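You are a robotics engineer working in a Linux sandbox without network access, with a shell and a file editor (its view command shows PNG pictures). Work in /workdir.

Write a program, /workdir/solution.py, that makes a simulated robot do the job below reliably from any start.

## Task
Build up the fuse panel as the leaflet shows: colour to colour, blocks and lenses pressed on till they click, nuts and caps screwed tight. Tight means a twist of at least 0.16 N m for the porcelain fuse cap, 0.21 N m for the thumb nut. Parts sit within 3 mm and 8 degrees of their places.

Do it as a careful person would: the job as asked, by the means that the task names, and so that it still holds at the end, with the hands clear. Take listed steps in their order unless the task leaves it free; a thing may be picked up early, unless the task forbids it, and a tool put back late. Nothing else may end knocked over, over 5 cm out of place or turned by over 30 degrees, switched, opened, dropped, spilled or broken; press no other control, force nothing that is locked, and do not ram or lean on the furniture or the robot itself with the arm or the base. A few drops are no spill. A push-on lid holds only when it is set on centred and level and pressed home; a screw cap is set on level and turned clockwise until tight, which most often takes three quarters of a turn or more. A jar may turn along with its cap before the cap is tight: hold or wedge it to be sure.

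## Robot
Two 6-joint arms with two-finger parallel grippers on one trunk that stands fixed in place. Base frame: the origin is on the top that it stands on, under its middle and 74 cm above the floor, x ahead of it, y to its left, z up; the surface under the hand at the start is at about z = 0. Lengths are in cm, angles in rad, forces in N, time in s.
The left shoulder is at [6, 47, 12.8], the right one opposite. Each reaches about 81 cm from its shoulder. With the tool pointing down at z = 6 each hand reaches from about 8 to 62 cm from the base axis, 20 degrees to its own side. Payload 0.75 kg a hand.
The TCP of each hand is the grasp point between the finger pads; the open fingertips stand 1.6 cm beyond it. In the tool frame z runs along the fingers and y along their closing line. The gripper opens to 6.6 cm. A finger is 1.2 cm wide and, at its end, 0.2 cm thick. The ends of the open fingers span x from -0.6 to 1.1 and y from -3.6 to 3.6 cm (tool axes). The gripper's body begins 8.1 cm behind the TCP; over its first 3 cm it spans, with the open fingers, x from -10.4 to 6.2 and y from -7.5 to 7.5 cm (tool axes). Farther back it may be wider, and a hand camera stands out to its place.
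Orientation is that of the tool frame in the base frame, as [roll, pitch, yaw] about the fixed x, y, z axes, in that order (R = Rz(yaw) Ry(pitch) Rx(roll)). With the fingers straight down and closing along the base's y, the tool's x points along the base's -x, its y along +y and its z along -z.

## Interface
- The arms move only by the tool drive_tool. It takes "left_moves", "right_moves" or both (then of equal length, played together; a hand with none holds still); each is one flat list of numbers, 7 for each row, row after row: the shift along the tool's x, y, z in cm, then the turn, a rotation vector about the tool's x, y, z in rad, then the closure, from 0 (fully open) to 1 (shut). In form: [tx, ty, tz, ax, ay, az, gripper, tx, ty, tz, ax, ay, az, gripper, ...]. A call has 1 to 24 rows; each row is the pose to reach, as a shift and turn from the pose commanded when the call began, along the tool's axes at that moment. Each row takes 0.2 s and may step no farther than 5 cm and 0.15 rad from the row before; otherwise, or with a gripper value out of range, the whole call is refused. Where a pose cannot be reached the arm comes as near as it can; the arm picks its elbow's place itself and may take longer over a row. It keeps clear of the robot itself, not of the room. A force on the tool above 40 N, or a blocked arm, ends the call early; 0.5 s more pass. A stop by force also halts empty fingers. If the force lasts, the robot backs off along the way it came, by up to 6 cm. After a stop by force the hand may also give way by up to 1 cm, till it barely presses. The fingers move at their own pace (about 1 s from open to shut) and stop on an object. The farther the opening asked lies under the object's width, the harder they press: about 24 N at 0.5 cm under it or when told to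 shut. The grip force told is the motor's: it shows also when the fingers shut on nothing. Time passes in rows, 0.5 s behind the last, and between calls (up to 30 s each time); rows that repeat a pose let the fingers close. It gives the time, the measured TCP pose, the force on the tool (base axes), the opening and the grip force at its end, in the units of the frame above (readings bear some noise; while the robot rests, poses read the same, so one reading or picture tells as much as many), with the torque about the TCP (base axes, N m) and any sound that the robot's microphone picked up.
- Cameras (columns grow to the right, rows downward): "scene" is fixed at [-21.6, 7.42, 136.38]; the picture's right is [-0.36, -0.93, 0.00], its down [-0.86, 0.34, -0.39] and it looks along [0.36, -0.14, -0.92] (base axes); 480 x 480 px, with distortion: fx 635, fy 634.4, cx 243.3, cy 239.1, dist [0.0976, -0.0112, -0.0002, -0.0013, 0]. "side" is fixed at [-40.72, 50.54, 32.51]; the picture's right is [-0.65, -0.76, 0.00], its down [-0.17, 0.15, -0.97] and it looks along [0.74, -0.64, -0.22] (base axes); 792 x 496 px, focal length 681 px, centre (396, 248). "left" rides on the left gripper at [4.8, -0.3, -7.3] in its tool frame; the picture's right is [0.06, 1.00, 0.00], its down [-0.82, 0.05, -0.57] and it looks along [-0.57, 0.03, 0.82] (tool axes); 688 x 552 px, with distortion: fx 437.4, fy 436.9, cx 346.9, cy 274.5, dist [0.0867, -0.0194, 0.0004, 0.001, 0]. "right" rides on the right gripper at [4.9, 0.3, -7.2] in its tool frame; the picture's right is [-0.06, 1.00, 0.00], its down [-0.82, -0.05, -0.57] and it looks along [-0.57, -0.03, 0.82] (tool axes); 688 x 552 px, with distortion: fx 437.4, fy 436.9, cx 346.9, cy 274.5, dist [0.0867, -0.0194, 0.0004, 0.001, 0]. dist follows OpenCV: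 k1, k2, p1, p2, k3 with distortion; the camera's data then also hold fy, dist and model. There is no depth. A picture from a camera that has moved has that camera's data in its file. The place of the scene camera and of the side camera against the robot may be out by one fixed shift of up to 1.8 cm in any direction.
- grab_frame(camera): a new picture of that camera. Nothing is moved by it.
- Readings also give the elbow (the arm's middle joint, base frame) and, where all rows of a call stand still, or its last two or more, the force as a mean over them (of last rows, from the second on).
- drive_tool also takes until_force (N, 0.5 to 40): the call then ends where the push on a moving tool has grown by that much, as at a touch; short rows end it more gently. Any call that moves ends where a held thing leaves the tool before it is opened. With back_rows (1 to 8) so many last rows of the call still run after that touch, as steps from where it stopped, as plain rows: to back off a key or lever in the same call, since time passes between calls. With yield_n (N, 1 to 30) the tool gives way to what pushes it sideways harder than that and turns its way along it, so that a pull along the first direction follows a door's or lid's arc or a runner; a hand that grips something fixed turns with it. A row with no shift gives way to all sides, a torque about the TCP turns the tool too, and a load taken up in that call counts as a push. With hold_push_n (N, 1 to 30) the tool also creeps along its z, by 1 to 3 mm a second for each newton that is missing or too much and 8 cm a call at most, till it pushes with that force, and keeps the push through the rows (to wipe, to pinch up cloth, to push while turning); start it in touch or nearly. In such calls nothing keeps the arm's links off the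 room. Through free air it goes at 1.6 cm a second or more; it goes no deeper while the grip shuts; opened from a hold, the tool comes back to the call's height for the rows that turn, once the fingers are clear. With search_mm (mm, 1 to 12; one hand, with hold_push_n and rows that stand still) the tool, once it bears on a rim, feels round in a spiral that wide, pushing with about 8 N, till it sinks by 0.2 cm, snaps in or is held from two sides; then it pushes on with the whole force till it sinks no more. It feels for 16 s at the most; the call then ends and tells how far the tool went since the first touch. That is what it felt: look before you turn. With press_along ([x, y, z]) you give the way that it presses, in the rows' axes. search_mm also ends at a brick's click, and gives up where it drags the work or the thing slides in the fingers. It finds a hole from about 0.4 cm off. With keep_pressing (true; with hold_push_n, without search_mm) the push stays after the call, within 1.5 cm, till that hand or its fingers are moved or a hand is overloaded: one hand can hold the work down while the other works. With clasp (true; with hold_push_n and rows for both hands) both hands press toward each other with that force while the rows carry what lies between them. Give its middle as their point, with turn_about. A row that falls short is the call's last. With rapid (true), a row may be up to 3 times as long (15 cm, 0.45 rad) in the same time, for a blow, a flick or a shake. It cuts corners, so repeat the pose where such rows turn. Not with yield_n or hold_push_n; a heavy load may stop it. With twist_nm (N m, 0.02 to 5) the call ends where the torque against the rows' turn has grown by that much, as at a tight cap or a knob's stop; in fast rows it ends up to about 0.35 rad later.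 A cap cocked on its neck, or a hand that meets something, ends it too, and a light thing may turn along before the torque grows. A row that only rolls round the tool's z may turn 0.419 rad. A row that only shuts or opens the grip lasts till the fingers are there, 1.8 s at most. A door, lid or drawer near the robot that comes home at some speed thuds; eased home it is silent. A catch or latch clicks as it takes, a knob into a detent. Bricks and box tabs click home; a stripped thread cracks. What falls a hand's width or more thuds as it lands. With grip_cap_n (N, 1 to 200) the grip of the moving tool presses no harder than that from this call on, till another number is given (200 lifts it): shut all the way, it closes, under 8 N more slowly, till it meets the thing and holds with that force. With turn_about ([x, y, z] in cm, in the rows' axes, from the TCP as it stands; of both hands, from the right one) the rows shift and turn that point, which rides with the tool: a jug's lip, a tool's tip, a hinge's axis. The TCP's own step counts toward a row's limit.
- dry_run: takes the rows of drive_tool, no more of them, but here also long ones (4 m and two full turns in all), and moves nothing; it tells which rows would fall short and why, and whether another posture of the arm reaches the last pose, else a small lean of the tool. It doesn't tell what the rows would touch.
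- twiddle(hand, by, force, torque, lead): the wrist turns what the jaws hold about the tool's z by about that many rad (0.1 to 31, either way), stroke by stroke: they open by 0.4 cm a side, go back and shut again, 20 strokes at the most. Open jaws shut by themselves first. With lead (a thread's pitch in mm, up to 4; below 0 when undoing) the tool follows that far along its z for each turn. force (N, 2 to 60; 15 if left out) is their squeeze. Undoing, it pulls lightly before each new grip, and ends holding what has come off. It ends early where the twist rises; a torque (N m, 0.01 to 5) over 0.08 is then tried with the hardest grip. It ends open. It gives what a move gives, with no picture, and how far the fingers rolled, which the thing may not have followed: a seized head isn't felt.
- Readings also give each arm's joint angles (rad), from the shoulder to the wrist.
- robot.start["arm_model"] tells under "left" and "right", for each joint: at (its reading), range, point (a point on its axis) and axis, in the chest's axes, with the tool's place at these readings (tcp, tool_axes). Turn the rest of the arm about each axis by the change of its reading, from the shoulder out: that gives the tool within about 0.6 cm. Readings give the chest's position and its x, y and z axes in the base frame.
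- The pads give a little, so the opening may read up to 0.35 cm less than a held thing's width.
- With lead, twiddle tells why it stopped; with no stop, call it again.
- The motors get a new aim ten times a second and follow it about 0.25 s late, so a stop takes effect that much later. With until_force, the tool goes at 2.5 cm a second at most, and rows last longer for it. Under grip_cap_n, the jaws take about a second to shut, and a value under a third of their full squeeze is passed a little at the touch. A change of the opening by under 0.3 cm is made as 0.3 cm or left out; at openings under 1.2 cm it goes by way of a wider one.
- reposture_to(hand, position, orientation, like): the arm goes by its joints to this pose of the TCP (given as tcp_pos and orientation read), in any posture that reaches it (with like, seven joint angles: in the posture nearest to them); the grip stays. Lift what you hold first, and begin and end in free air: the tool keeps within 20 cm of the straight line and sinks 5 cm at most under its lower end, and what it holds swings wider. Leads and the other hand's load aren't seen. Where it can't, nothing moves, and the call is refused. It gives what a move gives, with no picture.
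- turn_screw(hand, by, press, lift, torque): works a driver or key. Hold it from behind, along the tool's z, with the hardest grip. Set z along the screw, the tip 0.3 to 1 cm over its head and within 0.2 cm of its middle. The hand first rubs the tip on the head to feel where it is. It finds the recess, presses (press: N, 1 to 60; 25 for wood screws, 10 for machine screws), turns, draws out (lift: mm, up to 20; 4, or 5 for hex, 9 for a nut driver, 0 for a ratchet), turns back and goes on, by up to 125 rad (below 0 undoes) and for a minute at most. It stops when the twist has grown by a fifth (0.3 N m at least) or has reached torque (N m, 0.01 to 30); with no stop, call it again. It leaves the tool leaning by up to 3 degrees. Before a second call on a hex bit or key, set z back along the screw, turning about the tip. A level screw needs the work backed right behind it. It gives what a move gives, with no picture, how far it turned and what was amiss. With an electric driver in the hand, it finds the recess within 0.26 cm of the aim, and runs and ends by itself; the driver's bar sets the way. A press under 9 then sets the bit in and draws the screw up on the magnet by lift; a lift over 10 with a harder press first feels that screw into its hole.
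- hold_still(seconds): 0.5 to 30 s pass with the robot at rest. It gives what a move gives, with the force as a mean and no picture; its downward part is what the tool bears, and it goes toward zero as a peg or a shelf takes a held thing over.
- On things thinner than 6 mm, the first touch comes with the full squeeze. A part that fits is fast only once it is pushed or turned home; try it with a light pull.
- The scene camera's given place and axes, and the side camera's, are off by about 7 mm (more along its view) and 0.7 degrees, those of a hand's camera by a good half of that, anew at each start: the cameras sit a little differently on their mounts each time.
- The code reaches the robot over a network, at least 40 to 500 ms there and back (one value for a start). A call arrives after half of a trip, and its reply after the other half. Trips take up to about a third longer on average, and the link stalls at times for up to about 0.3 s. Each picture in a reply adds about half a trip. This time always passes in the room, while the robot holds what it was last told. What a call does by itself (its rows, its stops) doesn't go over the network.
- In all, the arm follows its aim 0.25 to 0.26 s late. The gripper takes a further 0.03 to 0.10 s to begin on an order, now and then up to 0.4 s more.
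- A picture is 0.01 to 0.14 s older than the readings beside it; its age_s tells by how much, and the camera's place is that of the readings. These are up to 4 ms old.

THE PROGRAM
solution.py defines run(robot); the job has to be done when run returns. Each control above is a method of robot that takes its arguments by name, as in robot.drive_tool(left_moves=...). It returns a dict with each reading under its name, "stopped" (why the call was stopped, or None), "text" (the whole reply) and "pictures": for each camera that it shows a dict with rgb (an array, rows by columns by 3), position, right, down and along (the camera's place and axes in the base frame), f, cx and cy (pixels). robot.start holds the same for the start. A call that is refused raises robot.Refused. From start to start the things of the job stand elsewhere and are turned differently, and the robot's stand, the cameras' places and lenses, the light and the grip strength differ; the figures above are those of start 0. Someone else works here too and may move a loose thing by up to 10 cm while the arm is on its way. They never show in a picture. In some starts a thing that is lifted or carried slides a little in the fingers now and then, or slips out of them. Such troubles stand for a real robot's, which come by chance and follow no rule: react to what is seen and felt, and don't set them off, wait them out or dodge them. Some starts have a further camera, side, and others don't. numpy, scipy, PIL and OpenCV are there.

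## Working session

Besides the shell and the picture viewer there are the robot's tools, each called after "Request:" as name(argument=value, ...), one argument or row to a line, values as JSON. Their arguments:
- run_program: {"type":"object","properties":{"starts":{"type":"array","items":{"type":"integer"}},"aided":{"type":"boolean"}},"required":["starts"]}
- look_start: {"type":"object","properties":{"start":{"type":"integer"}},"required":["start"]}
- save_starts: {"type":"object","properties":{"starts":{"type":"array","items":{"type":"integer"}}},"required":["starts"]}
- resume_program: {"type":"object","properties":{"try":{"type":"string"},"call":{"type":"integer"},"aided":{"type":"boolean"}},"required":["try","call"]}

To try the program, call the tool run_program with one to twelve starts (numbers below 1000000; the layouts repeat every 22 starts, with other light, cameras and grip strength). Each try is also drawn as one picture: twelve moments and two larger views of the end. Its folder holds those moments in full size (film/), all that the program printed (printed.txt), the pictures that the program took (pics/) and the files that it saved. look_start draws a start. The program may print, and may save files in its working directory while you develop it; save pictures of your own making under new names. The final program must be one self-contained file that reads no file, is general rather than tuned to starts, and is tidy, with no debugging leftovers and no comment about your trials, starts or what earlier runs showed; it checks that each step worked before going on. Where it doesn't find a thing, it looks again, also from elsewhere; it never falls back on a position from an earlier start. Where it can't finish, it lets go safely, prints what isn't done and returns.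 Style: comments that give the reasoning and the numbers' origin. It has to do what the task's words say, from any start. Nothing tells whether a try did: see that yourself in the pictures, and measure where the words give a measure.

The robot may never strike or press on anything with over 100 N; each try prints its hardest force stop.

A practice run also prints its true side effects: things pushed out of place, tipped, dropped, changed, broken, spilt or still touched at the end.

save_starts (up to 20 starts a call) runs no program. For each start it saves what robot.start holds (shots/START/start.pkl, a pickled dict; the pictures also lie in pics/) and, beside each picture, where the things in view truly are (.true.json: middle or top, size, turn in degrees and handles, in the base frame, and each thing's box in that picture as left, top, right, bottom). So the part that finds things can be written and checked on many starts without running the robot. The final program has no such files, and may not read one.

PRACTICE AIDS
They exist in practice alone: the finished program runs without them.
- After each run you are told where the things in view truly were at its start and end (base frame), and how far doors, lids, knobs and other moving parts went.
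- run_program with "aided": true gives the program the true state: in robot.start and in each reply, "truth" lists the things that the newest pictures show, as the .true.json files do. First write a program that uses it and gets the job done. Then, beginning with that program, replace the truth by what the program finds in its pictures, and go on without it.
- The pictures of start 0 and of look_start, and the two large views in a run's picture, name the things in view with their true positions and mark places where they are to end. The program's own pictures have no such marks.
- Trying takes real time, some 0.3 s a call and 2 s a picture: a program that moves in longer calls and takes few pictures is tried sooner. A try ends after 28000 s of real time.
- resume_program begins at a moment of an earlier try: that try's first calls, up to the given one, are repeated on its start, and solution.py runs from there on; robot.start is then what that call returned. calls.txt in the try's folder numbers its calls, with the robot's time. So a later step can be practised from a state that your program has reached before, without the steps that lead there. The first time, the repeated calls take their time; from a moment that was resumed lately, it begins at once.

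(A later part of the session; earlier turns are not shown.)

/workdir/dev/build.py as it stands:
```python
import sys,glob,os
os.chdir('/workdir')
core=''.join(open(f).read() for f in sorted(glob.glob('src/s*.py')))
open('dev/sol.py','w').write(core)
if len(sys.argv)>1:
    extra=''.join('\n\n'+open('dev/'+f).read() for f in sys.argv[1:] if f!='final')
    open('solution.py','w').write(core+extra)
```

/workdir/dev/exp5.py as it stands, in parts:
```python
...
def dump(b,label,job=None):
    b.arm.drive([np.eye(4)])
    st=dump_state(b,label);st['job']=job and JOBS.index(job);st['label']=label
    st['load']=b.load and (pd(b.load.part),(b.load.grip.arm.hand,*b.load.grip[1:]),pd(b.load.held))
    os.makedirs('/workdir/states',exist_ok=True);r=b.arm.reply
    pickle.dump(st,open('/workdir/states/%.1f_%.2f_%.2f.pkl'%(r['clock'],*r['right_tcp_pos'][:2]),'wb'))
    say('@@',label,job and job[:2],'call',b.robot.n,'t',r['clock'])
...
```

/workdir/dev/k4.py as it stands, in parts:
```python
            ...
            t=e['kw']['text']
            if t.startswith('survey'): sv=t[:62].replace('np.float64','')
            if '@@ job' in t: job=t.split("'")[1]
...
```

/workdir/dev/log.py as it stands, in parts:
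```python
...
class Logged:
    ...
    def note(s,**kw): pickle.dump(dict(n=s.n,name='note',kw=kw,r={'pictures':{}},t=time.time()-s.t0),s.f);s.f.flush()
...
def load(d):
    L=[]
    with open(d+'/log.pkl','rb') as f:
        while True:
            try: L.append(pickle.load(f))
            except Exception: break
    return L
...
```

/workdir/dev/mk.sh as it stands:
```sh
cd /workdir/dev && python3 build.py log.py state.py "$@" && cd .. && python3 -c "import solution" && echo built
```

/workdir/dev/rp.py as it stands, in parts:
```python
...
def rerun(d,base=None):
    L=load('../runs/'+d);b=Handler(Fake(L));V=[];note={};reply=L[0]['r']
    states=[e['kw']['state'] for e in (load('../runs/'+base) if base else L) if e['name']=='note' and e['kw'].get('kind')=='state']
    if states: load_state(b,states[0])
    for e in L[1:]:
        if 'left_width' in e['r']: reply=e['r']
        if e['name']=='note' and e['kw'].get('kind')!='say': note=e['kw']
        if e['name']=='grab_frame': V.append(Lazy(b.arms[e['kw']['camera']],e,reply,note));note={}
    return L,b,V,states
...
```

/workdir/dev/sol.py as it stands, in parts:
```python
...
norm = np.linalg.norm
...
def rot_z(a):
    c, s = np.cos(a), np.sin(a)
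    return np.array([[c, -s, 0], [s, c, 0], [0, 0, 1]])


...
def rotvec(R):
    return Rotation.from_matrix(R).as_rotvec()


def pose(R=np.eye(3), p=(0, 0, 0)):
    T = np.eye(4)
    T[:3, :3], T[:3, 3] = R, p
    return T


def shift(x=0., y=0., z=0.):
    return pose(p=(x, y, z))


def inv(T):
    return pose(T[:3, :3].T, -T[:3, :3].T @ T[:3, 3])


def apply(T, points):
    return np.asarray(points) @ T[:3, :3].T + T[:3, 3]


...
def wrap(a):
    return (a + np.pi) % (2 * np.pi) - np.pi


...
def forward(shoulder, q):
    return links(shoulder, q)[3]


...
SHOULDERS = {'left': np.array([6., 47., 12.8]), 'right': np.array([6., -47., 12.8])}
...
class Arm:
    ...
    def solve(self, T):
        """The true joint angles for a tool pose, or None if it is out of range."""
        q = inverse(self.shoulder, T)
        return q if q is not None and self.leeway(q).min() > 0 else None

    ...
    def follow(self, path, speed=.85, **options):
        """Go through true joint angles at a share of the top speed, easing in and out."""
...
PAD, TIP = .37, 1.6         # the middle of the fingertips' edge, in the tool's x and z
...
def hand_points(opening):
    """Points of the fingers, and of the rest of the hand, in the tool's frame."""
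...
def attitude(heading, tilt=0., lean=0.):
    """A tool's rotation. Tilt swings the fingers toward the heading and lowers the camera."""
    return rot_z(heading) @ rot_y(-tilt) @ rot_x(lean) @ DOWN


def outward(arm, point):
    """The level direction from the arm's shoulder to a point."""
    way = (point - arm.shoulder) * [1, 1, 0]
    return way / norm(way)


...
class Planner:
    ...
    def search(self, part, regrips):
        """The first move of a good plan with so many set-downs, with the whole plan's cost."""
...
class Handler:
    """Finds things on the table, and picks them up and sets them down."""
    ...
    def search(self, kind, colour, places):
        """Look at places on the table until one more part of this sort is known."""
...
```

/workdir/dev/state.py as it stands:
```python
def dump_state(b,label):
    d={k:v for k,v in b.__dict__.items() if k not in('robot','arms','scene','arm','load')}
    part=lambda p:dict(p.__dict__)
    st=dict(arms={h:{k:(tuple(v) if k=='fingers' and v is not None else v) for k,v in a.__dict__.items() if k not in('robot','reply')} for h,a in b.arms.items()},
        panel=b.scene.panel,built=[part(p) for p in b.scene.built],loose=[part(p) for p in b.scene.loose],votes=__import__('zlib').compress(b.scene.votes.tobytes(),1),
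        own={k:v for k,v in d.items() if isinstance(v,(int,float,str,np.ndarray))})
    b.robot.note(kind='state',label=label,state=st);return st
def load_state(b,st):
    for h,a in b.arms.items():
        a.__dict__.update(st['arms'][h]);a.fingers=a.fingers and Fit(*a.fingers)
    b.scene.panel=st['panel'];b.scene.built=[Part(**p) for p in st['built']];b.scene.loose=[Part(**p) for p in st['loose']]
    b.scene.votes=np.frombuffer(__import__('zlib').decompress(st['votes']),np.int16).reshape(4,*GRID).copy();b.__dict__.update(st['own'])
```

```bash
cd /workdir/dev; cat > exp6.py <<'E'
def run(robot):
    robot=Logged(robot);b=Handler(robot);arm=b.arms['right'];rng=np.random.default_rng(int(robot.start['right_force'][0]*1000+robot.start['left_force'][1]*10)%1000)
    b.arms['left'].follow([b.arms['left'].solve(pose(attitude(-.3),(30,42,26)))])
    arm.follow([arm.solve(pose(attitude(.6),(26,-30,22)))])
    here=arm.posture;H=forward(arm.shoulder,here+arm.play);n=0
    while n<900:
        if n%3<2:
            a=rng.uniform(-.3,2.1);r=rng.uniform(9.5,19);p=arm.shoulder*[1,1,0]+[r*np.cos(a),r*np.sin(a),rng.uniform(.2,.8)]
        else:
            a=rng.uniform(-1.7,1.);r=rng.uniform(6,18);p=np.array([r*np.cos(a),r*np.sin(a),rng.uniform(.2,.8)])
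        R=attitude(rng.uniform(0,2*np.pi),rng.choice([0,1])*rng.uniform(-.8,.8),rng.choice([0,0,1])*rng.uniform(-.4,.4))
        T=pose(R,p-R@[PAD,0,TIP]);w=rng.uniform(3.3,6.6)
        out=outward(arm,p) if n%3<2 else p/norm(p)*[1,1,0]
        way=(out*rng.uniform(.5,1.5)+Z);way/=norm(way)
        ds=np.r_[14,11,9,np.arange(8,-.1,-1.)]
        Q=[arm.solve(shift(*way*d)@T) for d in ds]
        if any(q is None for q in Q): continue
        path=list(np.linspace(here,Q[0],9)[1:-1])+Q
        steps=[inv(H)@forward(arm.shoulder,q) for q in path]
        rows=[[*s[:3,3],*rotvec(s[:3,:3]),1-w/6.6] for s in steps]
        robot.note(kind='dry',path=np.array(path),w=w,near=n%3<2)
        try: r=robot.dry_run(right_moves=np.ravel(rows).tolist())
        except robot.Refused as e: robot.note(kind='refused',text=str(e));r={'text':str(e)}
        if n<3: print({k:(v if k=='text' else type(v)) for k,v in r.items()})
        n+=1
E
sh mk.sh exp6.py
```

```text
built
```

Request:
run_program(
  starts=[0,4],
  aided=true,
)

```text
start 0: the program ran to its end; ended at 189 s after 902 calls; force stops 0; side effects: none; picture: runs/013_start0/film.png
truly, at the start (base frame, cm): fuse panel middle [28.4, -14.6, 3.0], turned -94.0 degrees; cover plate middle [44.7, -15.5, 0.9], turned -89.0 degrees; green gauge ring middle [12.7, 20.1, 0.9], turned 85.0 degrees; green fuse cartridge middle [50.2, 10.4, 2.4], turned 116.0 degrees; red gauge ring middle [32.1, 8.2, 0.9], turned 140.0 degrees; red fuse cartridge middle [25.9, 13.7, 2.4], turned 26.0 degrees; blue gauge ring middle [16.9, -9.1, 0.9], turned -59.0 degrees; blue fuse cartridge middle [33.5, 14.5, 2.4], turned -45.0 degrees; blue terminal block middle [35.5, -41.7, 0.8], turned -34.0 degrees; green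 terminal block middle [15.8, -26.2, 0.8], turned -56.0 degrees; thumb nut middle [41.6, -51.7, 0.8], turned 23.0 degrees; thumb nut middle [16.9, -34.9, 0.8], turned -18.0 degrees; lamp lens middle [16.2, -15.9, 1.1], turned -72.0 degrees; lamp lens middle [34.5, -34.4, 1.1], turned 15.0 degrees; lamp lens middle [56.2, -42.9, 1.1], turned -95.0 degrees; porcelain fuse cap middle [30.8, 20.7, 2.1], turned -132.0 degrees
truly, at the end (base frame, cm): fuse panel middle [28.4, -14.6, 3.0], turned -94.0 degrees; cover plate middle [44.7, -15.5, 0.9], turned -89.0 degrees; green gauge ring middle [12.7, 20.1, 0.9], turned 85.0 degrees; green fuse cartridge middle [50.2, 10.4, 2.4], turned 116.0 degrees; red gauge ring middle [32.1, 8.2, 0.9], turned 140.0 degrees; red fuse cartridge middle [25.9, 13.7, 2.4], turned 26.0 degrees; blue gauge ring middle [16.9, -9.1, 0.9], turned -59.0 degrees; blue fuse cartridge middle [33.5, 14.5, 2.4], turned -45.0 degrees; blue terminal block middle [35.5, -41.7, 0.8], turned -34.0 degrees; green terminal block middle [15.8, -26.2, 0.8], turned -56.0 degrees; thumb nut middle [41.6, -51.7, 0.8], turned 23.0 degrees; thumb nut middle [16.9, -34.9, 0.8], turned -18.0 degrees; lamp lens middle [16.2, -15.9, 1.1], turned -72.0 degrees; lamp lens middle [34.5, -34.4, 1.1], turned 15.0 degrees; lamp lens middle [56.2, -42.9, 1.1], turned -95.0 degrees; porcelain fuse cap middle [30.8, 20.7, 2.1], turned -132.0 degrees
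{'stopped': <class 'NoneType'>, 'text': "right hand would fall short: row 13, 14, 15, 16, 17, 18, 19 (row 13: the arm would meet the robot's body; short by 0.5 cm and 0.0 rad; no clear posture reaches the last pose from here)", 'right hand would fall short': <class 'str'>, 'truth': <class 'list'>, 'pictures': <class 'dict'>}
{'stopped': <class 'NoneType'>, 'text': 'every row is in reach', 'every row is in reach': <class 'str'>, 'truth': <class 'list'>, 'pictures': <class 'dict'>}
{'stopped': <class 'NoneType'>, 'text': "right hand would fall short: row 16, 17, 18, 19 (row 16: the arm would meet the robot's body; short by 0.4 cm and 0.0 rad; no clear posture reaches the last pose from here)", 'right hand would fall short': <class 'str'>, 'truth': <class 'list'>, 'pictures': <class 'dict'>}

start 4: the program ran to its end; ended at 76 s after 902 calls; force stops 0; side effects: none; picture: runs/013_start4/film.png
truly, at the start (base frame, cm): fuse panel middle [15.3, -22.6, 3.0], turned 177.0 degrees; cover plate middle [44.5, -20.0, 0.9], turned -90.0 degrees; green gauge ring middle [29.4, 0.6, 0.9], turned -25.0 degrees; green fuse cartridge middle [26.0, -5.8, 2.4], turned -162.0 degrees; red gauge ring middle [52.0, 13.2, 0.9], turned -108.0 degrees; red fuse cartridge middle [48.2, 6.9, 2.4], turned -91.0 degrees; blue gauge ring middle [31.0, -11.3, 0.9], turned 172.0 degrees; blue fuse cartridge middle [20.2, -0.9, 2.4], turned 19.0 degrees; blue terminal block middle [39.7, -44.1, 0.8], turned -102.0 degrees; green terminal block middle [33.3, -31.8, 0.8], turned -117.0 degrees; thumb nut middle [41.7, -49.0, 0.8], turned 93.0 degrees; thumb nut middle [22.8, -36.5, 0.8], turned -57.0 degrees; lamp lens middle [50.7, -38.1, 1.1], turned 178.0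 degrees; lamp lens middle [10.2, -35.3, 1.1], turned -57.0 degrees; lamp lens middle [30.0, -50.8, 1.1], turned -41.0 degrees; porcelain fuse cap middle [36.0, 15.2, 2.1], turned 61.0 degrees
truly, at the end (base frame, cm): fuse panel middle [15.3, -22.6, 3.0], turned 177.0 degrees; cover plate middle [44.5, -20.0, 0.9], turned -90.0 degrees; green gauge ring middle [29.4, 0.6, 0.9], turned -25.0 degrees; green fuse cartridge middle [26.0, -5.8, 2.4], turned -162.0 degrees; red gauge ring middle [52.0, 13.2, 0.9], turned -108.0 degrees; red fuse cartridge middle [48.2, 6.9, 2.4], turned -91.0 degrees; blue gauge ring middle [31.0, -11.3, 0.9], turned 172.0 degrees; blue fuse cartridge middle [20.2, -0.9, 2.4], turned 19.0 degrees; blue terminal block middle [39.7, -44.1, 0.8], turned -102.0 degrees; green terminal block middle [33.3, -31.8, 0.8], turned -117.0 degrees; thumb nut middle [41.7, -49.0, 0.8], turned 93.0 degrees; thumb nut middle [22.8, -36.5, 0.8], turned -57.0 degrees; lamp lens middle [50.7, -38.1, 1.1], turned 178.0 degrees; lamp lens middle [10.2, -35.3, 1.1], turned -57.0 degrees; lamp lens middle [30.0, -50.8, 1.1], turned -41.0 degrees; porcelain fuse cap middle [36.0, 15.2, 2.1], turned 61.0 degrees
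{'stopped': <class 'NoneType'>, 'text': "right hand would fall short: row 16, 17, 18, 19 (row 16: the arm would meet the robot's body; short by 0.7 cm and 0.0 rad; no clear posture reaches the last pose from here)", 'right hand would fall short': <class 'str'>, 'truth': <class 'list'>, 'pictures': <class 'dict'>}
{'stopped': <class 'NoneType'>, 'text': "right hand would fall short: row 14, 15, 16, 17, 18, 19 (row 14: the arm would meet the robot's body; short by 1.0 cm and 0.0 rad; no clear posture reaches the last pose from here)", 'right hand would fall short': <class 'str'>, 'truth': <class 'list'>, 'pictures': <class 'dict'>}
{'stopped': <class 'NoneType'>, 'text': 'every row is in reach', 'every row is in reach': <class 'str'>, 'truth': <class 'list'>, 'pictures': <class 'dict'>}
```

```bash
cd /workdir/dev; cat > m5.py <<'E'
from rp import *
import re,collections
D=[];C=collections.Counter()
for d in ('013_start0','013_start4'):
    L=load('../runs/'+d)
    for a,e in zip(L,L[1:]):
        if a['name']=='note' and a['kw'].get('kind')=='dry' and e['name']=='dry_run':
            t=e['r']['text'];path=a['kw']['path'];C[re.sub(r'-?\d+\.?\d*(, \d+)*','#',t)[:200]]+=1
            if 'every row' in t: D.append((path,None,a['kw']['w'],a['kw']['near'],0,0));continue
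            m=re.search(r"\(row (\d+): the arm would meet the robot's body; short by ([\d.]+) cm and ([\d.]+)",t)
            if m: D.append((path,int(m[1])-1,a['kw']['w'],a['kw']['near'],float(m[2]),float(m[3])))
for k,v in C.most_common(12): print(v,k)
pickle.dump(D,open('/tmp/dry.pkl','wb'))
print(len(D),collections.Counter((d[3],d[1]) for d in D))
# upright picks near the base: which reach the table
S=SHOULDERS['right'];rows=[]
for path,k,w,near,_,_ in D:
    T=forward(S,path[-1])
    if near and T[2,2]<-.999:
        p=apply(T,[PAD,0,TIP])-S;rows.append((np.hypot(*p[:2]),np.degrees(np.arctan2(p[1],p[0])),np.degrees(wrap(path[-1][5])),w,-1 if k is None else 18-k))
rows=np.array(rows)
for lo in range(-180,180,30):
    r=rows[(rows[:,2]>=lo)&(rows[:,2]<lo+30)];r=r[np.argsort(r[:,0])]
    print(lo,' '.join('%.1f%s'%(x[0],'+' if x[4]<0 else '/%d'%x[4]) for x in r))
E
python3 m5.py
```

```text
719 every row is in reach
581 right hand would fall short: row # (row #: the arm would meet the robot's body; short by # cm and # rad; no clear posture reaches the last pose from here)
196 right hand would fall short: row # (row #: the arm would meet the robot's body; short by # cm and # rad; no clear posture reaches the last pose from here; it does with the tool turned by [#.#.#] rad a
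70 right hand would fall short: row # (row #: the arm would meet the robot's body; short by # cm and # rad; no clear posture reaches the last pose from here; it does with the tool turned by [#.#, #] rad 
69 right hand would fall short: row # (row #: joint # at its end (# is at the shoulder); short by # cm and # rad; another posture of the arm reaches the last pose)
66 right hand would fall short: row # (row #: the arm would meet the robot's body; short by # cm and # rad; no clear posture reaches the last pose from here; it does with the tool turned by [#, #.#] rad 
44 right hand would fall short: row # (row #: joint # at its end (# is at the shoulder); short by # cm and # rad; no clear posture reaches the last pose from here)
24 right hand would fall short: row # (row #: the arm would meet the robot's body; short by # cm and # rad; no clear posture reaches the last pose from here; it does with the tool turned by [#, #, #] rad
12 right hand would fall short: row # (row #: joint # at its end (# is at the shoulder); short by # cm and # rad; no clear posture reaches the last pose from here; it does with the tool turned by [#.#.#]
11 right hand would fall short: row # (row #: joint # at its end (# is at the shoulder); short by # cm and # rad; no clear posture reaches the last pose from here; it does with the tool turned by [#, #.#
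4 right hand would fall short: row # (row #: joint # at its end (# is at the shoulder); short by # cm and # rad; no clear posture reaches the last pose from here; it does with the tool turned by [#, #, 
3 right hand would fall short: row # (row #: joint # at its end (# is at the shoulder); short by # cm and # rad; no clear posture reaches the last pose from here; it does with the tool turned by [#.#, #
1657 Counter({(False, None): 371, (True, None): 348, (True, 14): 120, (True, 15): 99, (True, 16): 94, (True, 13): 94, (True, 17): 92, (True, 18): 88, (True, 12): 85, (True, 11): 64, (False, 17): 33, (False, 18): 33, (False, 16): 31, (False, 15): 29, (True, 10): 21, (False, 14): 15, (False, 9): 8, (True, 9): 7, (False, 12): 5, (False, 7): 5, (False, 11): 5, (False, 10): 4, (False, 13): 4, (False, 8): 2})
-180 9.8/5 9.8/6 9.9/5 10.3/5 11.3/4 11.6/3 12.1/3 12.9/1 13.8/0 14.1/1 14.6/0 14.8/0 15.1+ 15.1/1 16.6+ 16.9+ 18.0+ 18.9+
-150 9.5/7 9.6/7 9.8/7 9.9/8 9.9/7 11.0/6 11.3/5 11.5/7 11.8/6 11.9/5 12.4/4 12.5/4 12.8/4 13.0/4 14.7/2 14.7/1 14.9/2 15.0/2 15.6/1 15.8/2 17.2/0 17.3/0 17.5+ 17.5+ 17.7+ 17.8+ 17.8+ 18.2+ 18.4+ 18.7+ 18.9+
-120 9.9/8 9.9/8 10.2/6 10.9/6 11.0/5 11.3/7 11.3/5 11.5/7 11.7/6 12.0/6 12.0/6 12.4/5 12.5/5 12.7/4 14.6/2 14.7/3 14.9/1 15.1/3 15.3/2 16.7/1 16.7/0 17.2+ 17.2+ 17.5+ 17.5+ 18.0+ 18.2+
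-90 9.6/8 10.3/7 10.4/8 10.6/8 10.6/6 10.7/6 11.2/6 11.8/5 12.4/5 12.6/5 12.7/5 12.7/4 13.0/5 13.5/3 14.0/4 14.1/4 14.2/4 15.1/2 15.3/2 15.3/2 15.4/1 15.6/1 15.8/1 15.9/0 16.2/1 16.6/0 16.7/0 16.8/1 17.1+ 17.1+ 17.5/0 17.6+ 17.8+ 18.3+ 18.6+ 18.7+ 18.8+ 18.9+ 18.9+ 19.0+
-60 9.5/7 10.0/7 10.0/9 10.1/6 10.7/6 11.0/5 11.1/4 11.6/4 11.6/4 11.7/4 11.9/4 12.0/5 12.1/4 12.2/4 12.2/3 12.7/5 12.8/2 13.4/2 13.7/1 13.8/2 13.9/3 14.0/3 14.0/3 14.6/1 14.7+ 15.4/1 15.9+ 16.0+ 16.0/0 16.3/0 16.4+ 16.6/1 16.7+ 17.4+ 17.7+ 17.7+ 17.8+ 17.8+ 18.6+
-30 9.7/2 9.9/4 9.9/4 10.3/3 10.6/3 10.8/3 10.9/3 10.9/3 10.9/3 10.9/4 11.3/3 11.6/2 12.0/1 12.0/3 12.4/0 12.7/1 12.7/0 13.2+ 13.6/1 14.0/0 15.0+ 15.5+ 15.8+ 16.1+ 16.3+ 16.8+ 17.0+ 17.2+ 17.3+ 17.8+ 17.8+ 17.9+ 18.0+ 18.0+ 18.2+ 18.6+ 19.0+
0 9.6/4 10.2/5 10.5/4 10.9/3 11.3/2 11.4/1 11.9/2 12.1/0 12.1/1 12.1/2 13.0/1 13.3+ 13.5+ 13.9/0 14.0+ 14.0/1 14.1+ 14.5+ 14.8/0 14.9+ 15.2+ 15.7+ 16.0+ 16.0+ 16.1+ 16.3+ 16.4+ 16.4+ 16.7+ 16.7+ 16.9+ 17.1+ 17.2+ 17.3+ 17.5+ 17.7+ 18.0+ 18.0+ 18.1+ 18.1+ 18.2+ 18.3+ 18.9+ 18.9+
30 9.8/4 10.1/5 10.3/7 10.3/5 11.9/4 11.9/3 12.2/4 12.2/5 12.2/3 12.3/4 12.4/3 13.1/4 13.5/2 13.6/2 14.1/3 14.3/2 14.3/1 14.4/2 14.5/2 14.6/3 14.6/2 15.3/1 15.7/0 15.8/1 15.9/0 16.0+ 16.3+ 16.5/1 16.8/0 17.0+ 17.1+ 17.1+ 17.3+ 17.7+ 17.9+ 17.9+ 18.0+ 18.4+ 18.5+ 18.9+
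60 10.0/7 10.0/7 10.2/8 10.2/6 10.6/7 10.8/8 11.1/5 11.3/6 11.5/6 11.6/6 11.9/7 13.3/4 13.5/3 13.7/5 13.8/4 13.9/4 14.0/3 14.0/3 14.2/3 14.3/3 14.6/3 14.8/1 15.4/1 15.5/1 15.5/1 15.6/2 16.0/0 16.2/0 17.6+ 17.8+ 18.1+ 18.2+ 18.6+ 18.8+ 18.9+
90 9.6/7 9.9/7 10.1/7 10.2/7 10.4/7 10.4/7 10.7/6 11.3/6 11.7/6 11.7/6 11.9/5 11.9/4 12.0/6 12.4/5 12.4/5 12.8/4 12.8/4 13.0/5 13.1/4 13.3/4 13.4/4 13.5/3 13.7/4 13.8/4 14.3/4 14.5/3 14.7/3 14.8/2 15.2/3 15.8/0 15.9/2 16.4/0 16.4/1 16.5/1 16.6/0 16.8/1 17.6+ 18.2+ 18.5+ 18.7+ 18.8+ 19.0+
120 9.6/6 9.6/7 9.7/8 9.8/6 10.2/8 10.4/7 10.4/7 10.6/7 10.9/7 10.9/4 11.0/5 11.2/4 11.3/6 11.5/5 12.3/4 12.3/4 13.0/5 13.1/4 13.3/4 13.5/3 13.7/3 13.8/4 13.9/3 14.0/4 14.3/3 14.6/2 14.8/2 14.9/2 14.9/2 15.4/2 15.5/1 15.8/1 15.8/0 16.4/1 16.5/1 16.6/0 16.6/0 16.6/1 16.9+ 17.0+ 17.3+ 17.9/0 18.0+ 18.7+ 18.7+ 18.7+
150 9.7/5 9.7/5 10.5/4 10.5/5 10.7/5 11.2/4 11.3/3 11.4/3 11.4/5 11.8/3 12.2/2 13.5/3 13.5/2 13.7/2 14.0/1 14.2/0 15.1+ 15.1/0 15.6+ 15.8+ 17.0+ 17.2+ 17.5+ 17.7+ 17.9+
```

```bash
cd /workdir/dev; cat > m6.py <<'E'
from rp import *
D=pickle.load(open('/tmp/dry.pkl','rb'));S=SHOULDERS['right']
def pts(q,w):
    f,b=hand_points(round(w,1));return apply(forward(S,q),np.r_[f,b])
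for near,C in ((True,S*[1,1,0]),(False,np.zeros(3))):
    free=[];edge=[];meta=[]
    for path,k,w,n,sh,_ in D:
        if n!=near: continue
        if k is None: free.append((path[-1],w))
        elif k>=10:
            f=np.clip(1-sh/1.,0,1);edge.append((path[k-1]+.5*(path[k]-path[k-1]),w))
    def rz(L):
        P=[pts(q,w)-C for q,w in L];n=min(map(len,P));P=np.array([np.r_[p,np.tile(p[:1],(400-len(p),1))] for p in P]);return np.hypot(P[...,0],P[...,1]),P[...,2]
    rf,zf=rz(free);re_,ze=rz(edge);K=np.array([0,2,4,6,8,10,12,14,16,20,25,30.])
    def gap(x,r,z): return (r-np.interp(z,K,x)).min(1)
    def res(x): return np.r_[gap(x,re_,ze),np.minimum(gap(x,rf,zf),0),.3*np.diff(x)]
    x=least_squares(res,np.array([12,11,10,9,8,8,8,8,7,6,5,5.]) if near else np.full(12,5.),loss='soft_l1',f_scale=.5).x
    g=gap(x,re_,ze);print(near,dict(zip(K,x.round(1))),'edge sd %.2f'%g.std(),np.percentile(g,[1,5,25,50,75,95,99]),'free viol',np.percentile(gap(x,rf,zf),[0,1,5,10]))
    idx=(re_-np.interp(ze,K,x)).argmin(1)
    q6=np.array([wrap(q[5]) for q,w in edge]);W=np.array([w for q,w in edge])
    for lo in range(-180,180,30):
        s=(np.degrees(q6)>=lo)&(np.degrees(q6)<lo+30)
        import collections
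        c=collections.Counter(tuple(np.r_[hand_points(round(w,1))[0],hand_points(round(w,1))[1]][min(i,len(np.concatenate(hand_points(round(w,1))))-1)].round(0).astype(int).tolist()) for i,w in zip(idx[s],W[s]))
        if s.any(): print(lo,s.sum(),'%.2f %.2f'%(g[s].mean(),g[s].std()),c.most_common(4))
E
python3 m6.py | sed 's/np.float64//g'
```

```text
True {(0.0): (6.1), (2.0): (6.1), (4.0): (12.6), (6.0): (9.4), (8.0): (6.2), (10.0): (9.5), (12.0): (7.5), (14.0): (2.1), (16.0): (2.6), (20.0): (2.2), (25.0): (2.2), (30.0): (2.2)} edge sd 1.08 [-3.17 -1.82 -0.66  0.11  0.77  1.56  2.11] free viol [-3.36 -2.78 -1.02 -0.5 ]
-180 28 -0.66 1.36 [((-10, 2, -9), 8), ((0, 3, 2), 3), ((-3, 6, -4), 3), ((-10, 2, -12), 2)]
-150 62 0.22 0.93 [((-3, 6, -4), 8), ((-3, 7, -4), 7), ((-3, 7, -6), 5), ((-3, 8, -8), 5)]
-120 64 0.17 0.98 [((-3, 7, -4), 9), ((3, 8, -8), 9), ((-3, 7, -6), 6), ((-3, 8, -8), 5)]
-90 76 0.22 0.89 [((3, 7, -4), 11), ((3, 8, -8), 10), ((3, 6, -4), 9), ((1, 4, 0), 4)]
-60 78 0.25 0.92 [((1, 3, 0), 9), ((3, 7, -4), 8), ((1, 4, -1), 6), ((3, 8, -8), 6)]
-30 54 -0.69 1.04 [((6, 2, -7), 20), ((6, 2, -10), 3), ((3, 6, -4), 3), ((1, 2, -1), 3)]
0 42 -0.77 1.22 [((6, -2, -7), 16), ((6, -2, -10), 4), ((6, 2, -7), 4), ((1, -7, -4), 2)]
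30 65 0.16 0.82 [((1, -3, 0), 9), ((3, -6, -4), 7), ((3, -8, -8), 6), ((3, -7, -4), 6)]
60 68 0.30 0.99 [((3, -8, -8), 11), ((3, -7, -4), 10), ((3, -6, -4), 6), ((-3, -8, -8), 6)]
90 87 0.10 0.88 [((-3, -7, -4), 18), ((3, -8, -8), 8), ((-3, -6, -4), 7), ((-3, -8, -8), 7)]
120 93 0.19 1.07 [((-3, -7, -4), 15), ((-10, -2, -9), 9), ((-3, -7, -6), 8), ((-3, -6, -4), 7)]
150 40 -0.49 1.43 [((-10, -2, -9), 13), ((-1, -3, 0), 5), ((-10, -2, -12), 3), ((3, -7, -4), 3)]
False {(0.0): (5.2), (2.0): (5.2), (4.0): (5.4), (6.0): (2.9), (8.0): (2.4), (10.0): (0.9), (12.0): (1.1), (14.0): (0.6), (16.0): (1.0), (20.0): (0.6), (25.0): (0.6), (30.0): (0.6)} edge sd 0.60 [-1.16 -0.79 -0.34 -0.01  0.37  1.15  1.3 ] free viol [-2.07 -0.39  0.1   0.49]
-150 3 0.30 0.42 [((-1, -2, 0), 1), ((-8, -2, -12), 1), ((-10, 0, -9), 1)]
-120 11 0.09 0.48 [((-1, -3, 0), 2), ((-10, -2, -12), 2), ((-10, 0, -12), 2), ((3, -6, -4), 1)]
-90 23 0.13 0.66 [((-10, -2, -9), 2), ((-1, -8, -11), 2), ((-3, -7, -4), 2), ((-8, 2, -12), 2)]
-60 27 0.10 0.63 [((-3, 7, -4), 4), ((-10, -2, -9), 2), ((-10, 2, -12), 2), ((-1, 4, 0), 2)]
-30 25 0.02 0.76 [((-10, 2, -9), 4), ((-10, -2, -9), 2), ((-3, -8, -8), 1), ((-1, 8, -8), 1)]
0 14 0.29 0.60 [((3, 7, -4), 2), ((1, 7, -4), 2), ((1, 3, 0), 2), ((3, 6, -4), 1)]
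30 12 -0.02 0.46 [((-3, 7, -4), 2), ((1, 7, -4), 2), ((1, 8, -4), 2), ((-1, 8, -11), 1)]
60 14 -0.00 0.56 [((6, 2, -7), 2), ((1, 3, -1), 2), ((1, 4, 0), 1), ((-3, 8, -8), 1)]
90 7 0.06 0.27 [((-4, 4, -23), 1), ((1, 4, 0), 1), ((1, 7, -4), 1), ((6, 2, -7), 1)]
120 10 -0.02 0.41 [((6, 2, -7), 2), ((3, -7, -4), 1), ((1, -4, -1), 1), ((0, -4, 0), 1)]
150 13 -0.13 0.44 [((3, -8, -8), 2), ((3, -7, -4), 2), ((6, 2, -7), 2), ((2, -5, -2), 1)]
```

```bash
cd /workdir/dev; cat > m7.py <<'E'
from rp import *
import collections
D=pickle.load(open('/tmp/dry.pkl','rb'));S=SHOULDERS['right'];C=S*[1,1,0]
free=[];edge=[]
for path,k,w,n,sh,_ in D:
    if not n: continue
    if k is None: free.append((path[-1],w))
    elif k>=10: edge.append((path[k]+np.clip(sh,0,1)*(path[k-1]-path[k]),w))
def pack(L):
    return np.array([forward(S,q) for q,w in L]),np.array([w for q,w in L]),np.array([q for q,w in L])
def hand(x,W):
    # corners of boxes, densified
    o=W[:,None]/2;t=np.linspace(0,1,6)
    P=[]
    for s in(-1,1):
        for bk in np.linspace(0,5,6):
            for xx in (-.13-.36*bk,.87+.2*bk): P.append(np.c_[np.full(len(W),xx),s*(W/2+.13+.46*bk),np.full(len(W),TIP-bk)])
        for xx in np.linspace(-3,2.6,3):
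            for zz in(-4.2,-6,-8): P.append(np.c_[np.full(len(W),xx),s*(W/2+x[0]),np.full(len(W),zz)])
        for xx in np.linspace(-3.2,3.2,3):
            for zz in(-8,-11): P.append(np.tile([xx,s*x[1],zz],(len(W),1)))
        for zz in(-6.8,-10): P.append(np.tile([x[2],s*1.6,zz],(len(W),1)))
        for zz in(-9.3,-14): P.append(np.tile([x[3],s*2.5,zz],(len(W),1)))
    return np.stack(P,1)
def sdbox(p,c,h):
    d=abs(p-c)-h;return norm(np.maximum(d,0),axis=-1)+np.minimum(d.max(-1),0)
def gaps(x,data,model):
    T,W,Q=data;P=np.einsum('nij,nkj->nki',T[:,:3,:3],hand(x,W))+T[:,None,:3,3]-C
    r=np.hypot(P[...,0],P[...,1]);z=P[...,2]
    c,s=np.cos(Q[:,:1]),np.sin(Q[:,:1]);Pl=np.stack([c*P[...,0]+s*P[...,1],-s*P[...,0]+c*P[...,1],z],-1)
    def cyl(R,H):
        d=np.stack([r-R,z-H],-1);return norm(np.maximum(d,0),axis=-1)+np.minimum(d.max(-1),0)
    if model=='cyl': g=np.minimum(cyl(x[4],x[5]),cyl(x[6],x[7]))
    if model=='box': g=np.minimum(sdbox(P,0,np.array([x[4],x[8],x[5]])),cyl(x[6],x[7]))
    if model=='cone':
        g=np.minimum(np.maximum(((r-x[4])+x[8]/10*z)/np.hypot(1,x[8]/10),z-x[5]),cyl(x[6],x[7]))
    return g-x[9]
E_,F_=pack(edge),pack(free)
for model in('cyl','box','cone'):
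    x0=np.array([4.3,7.7,6.4,-10.4,10,7,5,15,10 if model=='box' else 3,1.])
    def res(x): return np.r_[gaps(x,E_,model).min(1),np.minimum(gaps(x,F_,model).min(1),0),.2*(x-x0)]
    x=least_squares(res,x0,loss='soft_l1',f_scale=.3).x;G=gaps(x,E_,model);g=G.min(1)
    print(model,x,'sd %.2f'%g.std(),np.percentile(g,[1,5,25,50,75,95,99]),np.percentile(gaps(x,F_,model).min(1),[0,1,5]))
    P=np.einsum('nij,nkj->nki',E_[0][:,:3,:3],hand(x,E_[1]))+E_[0][:,None,:3,3]-C;p=P[np.arange(len(g)),G.argmin(1)];a=np.degrees(np.arctan2(p[:,1],p[:,0]))
    print('  by bearing',' '.join('%d:%.1f'%(lo,g[(a>=lo)&(a<lo+15)].mean()) for lo in range(-30,135,15) if ((a>=lo)&(a<lo+15)).any()))
    print('  by z',' '.join('%d:%.1f(%d)'%(lo,g[(p[:,2]>=lo)&(p[:,2]<lo+2)].mean(),((p[:,2]>=lo)&(p[:,2]<lo+2)).sum()) for lo in range(0,24,2) if ((p[:,2]>=lo)&(p[:,2]<lo+2)).any()))
    q6=np.degrees(wrap(E_[2][:,5]));print('  by q6',' '.join('%d:%.1f'%(lo,g[(q6>=lo)&(q6<lo+30)].mean()) for lo in range(-180,180,30)))
    W=E_[1];print('  by w',' '.join('%.1f:%.1f'%(lo,g[(W>=lo)&(W<lo+.8)].mean()) for lo in np.arange(3.3,6.5,.8)))
E
python3 m7.py | sed 's/np.float64//g'
```

```text
cyl [ 2.99  7.27  4.74 -7.61 12.28  9.2   7.36 15.46  3.   -0.74] sd 0.47 [-1.12 -0.75 -0.27  0.04  0.36  0.82  1.03] [-1.34 -1.18 -0.73]
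  by bearing -30:0.3 -15:0.1 0:-0.2 15:0.1 30:0.2 45:0.1 60:-0.3 75:-0.3 90:0.2 105:0.4 120:0.3
  by z 0:-0.9(6) 2:-0.7(5) 4:-0.0(9) 6:-0.2(307) 8:0.2(401) 10:0.5(1) 12:-0.1(12) 14:0.1(16)
  by q6 -180:-0.1 -150:0.1 -120:0.2 -90:0.1 -60:0.0 -30:-0.2 0:-0.2 30:0.0 60:0.1 90:0.2 120:0.0 150:-0.1
  by w 3.3:0.3 4.1:0.1 4.9:-0.1 5.7:-0.2
box [ 3.36  6.84  3.7  -4.53 11.15  8.53 10.72 13.55  9.38 -0.97] sd 0.59 [-1.3  -0.94 -0.36  0.04  0.4   1.03  1.45] [-1.17 -0.8  -0.2 ]
  by bearing -30:0.5 -15:-0.2 0:-0.1 15:0.0 30:-0.2 45:0.1 60:-0.3 75:-0.2 90:0.3 105:0.6 120:0.6
  by z 0:-0.0(6) 2:0.0(7) 4:-0.2(16) 6:0.0(158) 8:0.2(81) 10:-0.1(303) 12:0.2(186)
  by q6 -180:0.1 -150:0.0 -120:-0.1 -90:-0.0 -60:0.1 -30:0.2 0:0.1 30:0.1 60:-0.1 90:-0.1 120:0.0 150:0.3
  by w 3.3:0.1 4.1:0.0 4.9:0.0 5.7:-0.1
cone [  3.07   6.83   2.45  -8.74   7.82  16.41  12.71  20.34 -46.78  -7.47] sd 0.20 [-0.34 -0.27 -0.13  0.    0.14  0.38  0.55] [-0.32 -0.22 -0.13]
  by bearing -30:0.0 -15:0.0 0:0.0 15:0.0 30:0.0 45:0.0 60:-0.0 75:-0.1 90:0.0 105:0.0 120:0.1
  by z 6:0.5(20) 8:0.0(734) 12:0.0(3)
  by q6 -180:-0.0 -150:0.0 -120:0.0 -90:0.0 -60:0.0 -30:0.0 0:0.1 30:-0.0 60:0.0 90:0.0 120:0.0 150:0.0
  by w 3.3:0.1 4.1:0.0 4.9:-0.0 5.7:-0.0
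```

```bash
cd /workdir/dev; cat > m8.py <<'E'
from rp import *
import json,glob
def layout(s):
    T={}
    for f in glob.glob(f'../shots/{s}/pics/*.true.json'):
        for t in json.load(open(f))['things']: T[(t['name'],tuple(t['centre']))]=t
    return list(T.values())
if __name__=='__main__':
    im=np.full((70*10,110*10,3),255,np.uint8);px=lambda p:(int((40-p[1])*10),int((62-p[0])*10))
    col={'ring':(0,0,255),'cartridge':(0,160,0),'block':(255,0,0),'nut':(0,160,200),'lens':(0,100,255),'cap':(0,0,0),'cover':(200,0,200),'panel':(150,150,150)}
    for r in (11.5,): cv2.circle(im,px((6,-47)),int(r*10),(0,0,0),1)
    cv2.circle(im,px((0,0)),50,(0,0,0),1)
    for s in range(22):
        L=layout(s);out=[]
        for t in L:
            k=[k for k in col if k in t['name']]
            if not k: continue
            k='cap' if 'cap' in k else k[-1]
            if k in('cover','panel'):
                T=pose(rot_z(np.radians(t['yaw'])),t['centre']);c=apply(T,[[-13,-6.8,0],[13,-6.8,0],[13,6.8,0],[-13,6.8,0]]);cv2.polylines(im,[np.array([px(p) for p in c])],True,tuple(int(255-(255-x)*.4) for x in col[k]),1)
                if k=='panel': out.append('P %s %d'%(t['centre'][:2],t['yaw']))
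            else:
                cv2.circle(im,px(t['centre']),7,col[k],-1 if t['tilt']<30 else 2)
                r=np.hypot(t['centre'][0]-6,t['centre'][1]+47);m=np.hypot(*t['centre'][:2])
                if r<18 or m<14: out.append('%s%s r%.1f m%.1f'%(k,'' if t['tilt']<30 else ' LYING',r,m))
        print(s,len(L),out)
    cv2.imwrite('../v/t.png',im)
E
python3 m8.py
```

```text
0 16 ['P [28.4, -14.6] -94', 'nut r16.3 m38.8']
1 16 ['P [14.9, -18.2] 168', 'ring r45.5 m11.5', 'cartridge r53.1 m9.2']
2 16 ['P [23.0, -22.9] -88', 'nut r16.4 m33.1', 'lens r17.1 m48.6']
3 16 ['P [16.0, -12.3] -91']
4 16 ['P [15.3, -22.6] 177', 'lens r12.4 m36.7']
5 16 ['P [27.5, -15.0] -90']
6 16 ['P [23.4, -10.8] -91', 'ring r51.8 m12.5', 'cartridge r42.4 m11.2', 'lens r16.9 m33.6', 'lens r34.9 m12.6']
7 16 ['P [23.5, -10.6] -88', 'ring r54.2 m13.8', 'lens r15.9 m31.5']
8 16 ['P [27.4, -15.9] -90', 'cartridge r48.1 m9.6']
9 16 ['P [19.7, -24.3] 171', 'block LYING r16.8 m44.0', 'lens r13.8 m56.7', 'lens r17.7 m53.8', 'cap LYING r45.9 m12.7']
10 16 ['P [27.7, -16.6] -88', 'ring r43.2 m11.0', 'lens r13.1 m34.6']
11 16 ['P [27.3, -14.7] -89']
12 16 ['P [22.2, -27.2] 6', 'nut r14.3 m43.1', 'lens r15.9 m49.6']
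13 16 ['P [28.0, -14.9] -86']
14 16 ['P [27.5, -15.0] -90', 'nut r17.5 m36.6', 'cap LYING r53.8 m10.1']
15 16 ['P [27.7, -18.6] -90', 'lens r14.8 m32.9', 'cap LYING r43.4 m13.4']
16 16 ['P [15.5, -19.0] -1', 'block LYING r14.5 m33.1', 'lens r16.3 m35.3']
17 16 ['P [28.5, -13.7] -91', 'nut r16.6 m30.8']
18 16 ['P [19.6, -28.1] 175', 'lens r16.2 m56.9', 'lens r17.3 m47.9']
19 16 ['P [28.7, -14.4] -90', 'nut r15.9 m38.2', 'nut r14.1 m53.1', 'cap LYING r40.3 m12.4']
20 16 ['P [27.5, -10.0] -90', 'lens r15.0 m37.6']
21 16 ['P [28.2, -13.2] -89', 'block LYING r14.5 m49.7', 'nut r14.5 m39.2']
```

View /workdir/v/t.png

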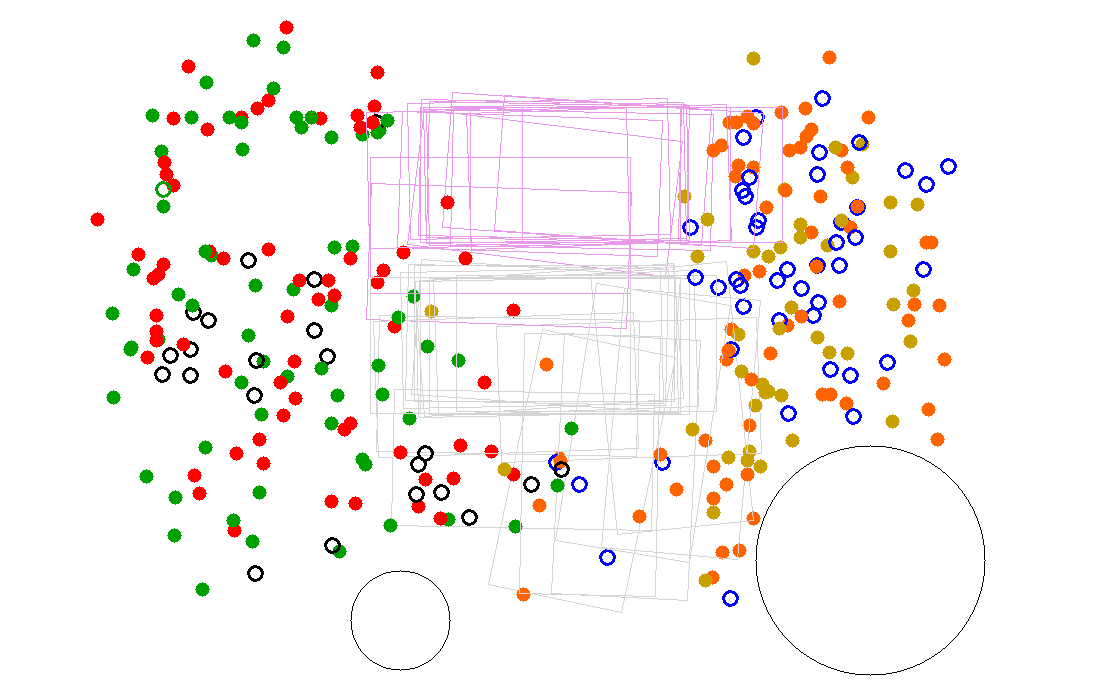

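```bash
cd /workdir/dev; cat > m9.py <<'E'
from rp import *
import collections
D=pickle.load(open('/tmp/dry.pkl','rb'));S=SHOULDERS['right']
# every row is a sample
def samples(near):
    out=[]
    for path,k,w,n,sh,_ in D:
        if n!=near: continue
        if k is None: out+=[(path[-1],w,0),(path[-2],w,0)]
        elif k>=10: out+=[(path[k-1],w,0),(path[k-2],w,0),(path[k],w,1)]+([(path[k+1],w,1)] if k<18 else [])
    return out
def dense(w):
    f,b=hand_points(round(w,1));return f,b
Sm=samples(True);C=S*[1,1,0];y=np.array([s[2] for s in Sm])
def rz(i):
    P=[apply(forward(S,q),dense(w)[i])-C for q,w,_ in Sm];n=max(map(len,P));P=np.array([np.r_[p,np.tile(p[:1],(n-len(p),1))] for p in P]);return np.hypot(P[...,0],P[...,1]),P[...,2]
(rf,zf),(rb,zb)=rz(0),rz(1)
def rmin(r,z,H): return np.where(z<H,r,99).min(1)
best=[]
for H2 in (6,6.5,7,7.5,8,8.5,9):
    a=rmin(rb,zb,H2+.6)-.75;af=rmin(rf,zf,H2+.1)-.25
    for H3 in(12,13,14,15,16):
        c=rmin(rb,zb,H3+.6)-.75
        for R2 in np.arange(7.5,12,.25):
            for R3 in np.arange(3,8,.5):
                blocked=(a<R2)|(c<R3)|(af<R2)
                best.append((((~blocked)&(y==1)).sum()+(blocked&(y==0)).sum(),((~blocked)&(y==1)).sum(),(blocked&(y==0)).sum(),R2,H2,R3,H3))
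print(len(y),y.sum());print(np.array(sorted(best)[:8]))
print('fingers: least r in free samples by z',[(H,np.sort(rmin(rf,zf,H)[y==0])[:4].round(1)) for H in(1,2,4,6,8)])
print('body: least r in free samples by z',[(H,np.sort(rmin(rb,zb,H)[y==0])[[0,3,10,30]].round(1)) for H in(2,4,5,6,7,8,9,10,12,14,16,20)])
E
python3 m9.py | sed 's/np.float64//g'
```

```text
3636 1426
[[680.   333.   347.     9.5    8.     7.5   12.  ]
 [685.   331.   354.     9.     9.     7.5   12.  ]
 [689.   271.   418.     9.25   9.     7.5   12.  ]
 [690.   262.   428.     9.5    8.     7.5   13.  ]
 [690.   331.   359.     9.25   8.5    7.5   12.  ]
 [690.   384.   306.     8.75   9.     7.5   12.  ]
 [693.   275.   418.     9.5    8.5    7.5   12.  ]
 [693.   333.   360.     9.25   9.     7.    12.  ]]
fingers: least r in free samples by z [(1, array([10.5, 10.5, 10.9, 10.9])), (2, array([ 9.9, 10.4, 10.4, 10.5])), (4, array([ 9.9, 10.2, 10.3, 10.4])), (6, array([ 9.9, 10.2, 10.3, 10.4])), (8, array([ 9.9, 10.2, 10.3, 10.3]))]
body: least r in free samples by z [(2, array([17. , 20.4, 22.9, 99. ])), (4, array([11.1, 11.8, 13.5, 15.9])), (5, array([10.9, 11.2, 11.5, 12.5])), (6, array([ 9.5,  9.9, 10.4, 11.1])), (7, array([ 9. ,  9.2,  9.7, 10.3])), (8, array([8.4, 9. , 9.4, 9.8])), (9, array([6.7, 7.2, 7.8, 9. ])), (10, array([6.3, 6.8, 7.4, 8. ])), (12, array([4.8, 5. , 5.6, 6.8])), (14, array([3. , 3.7, 4.1, 5.1])), (16, array([2.4, 2.9, 3.5, 4.3])), (20, array([2. , 2.4, 3. , 4. ]))]
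```

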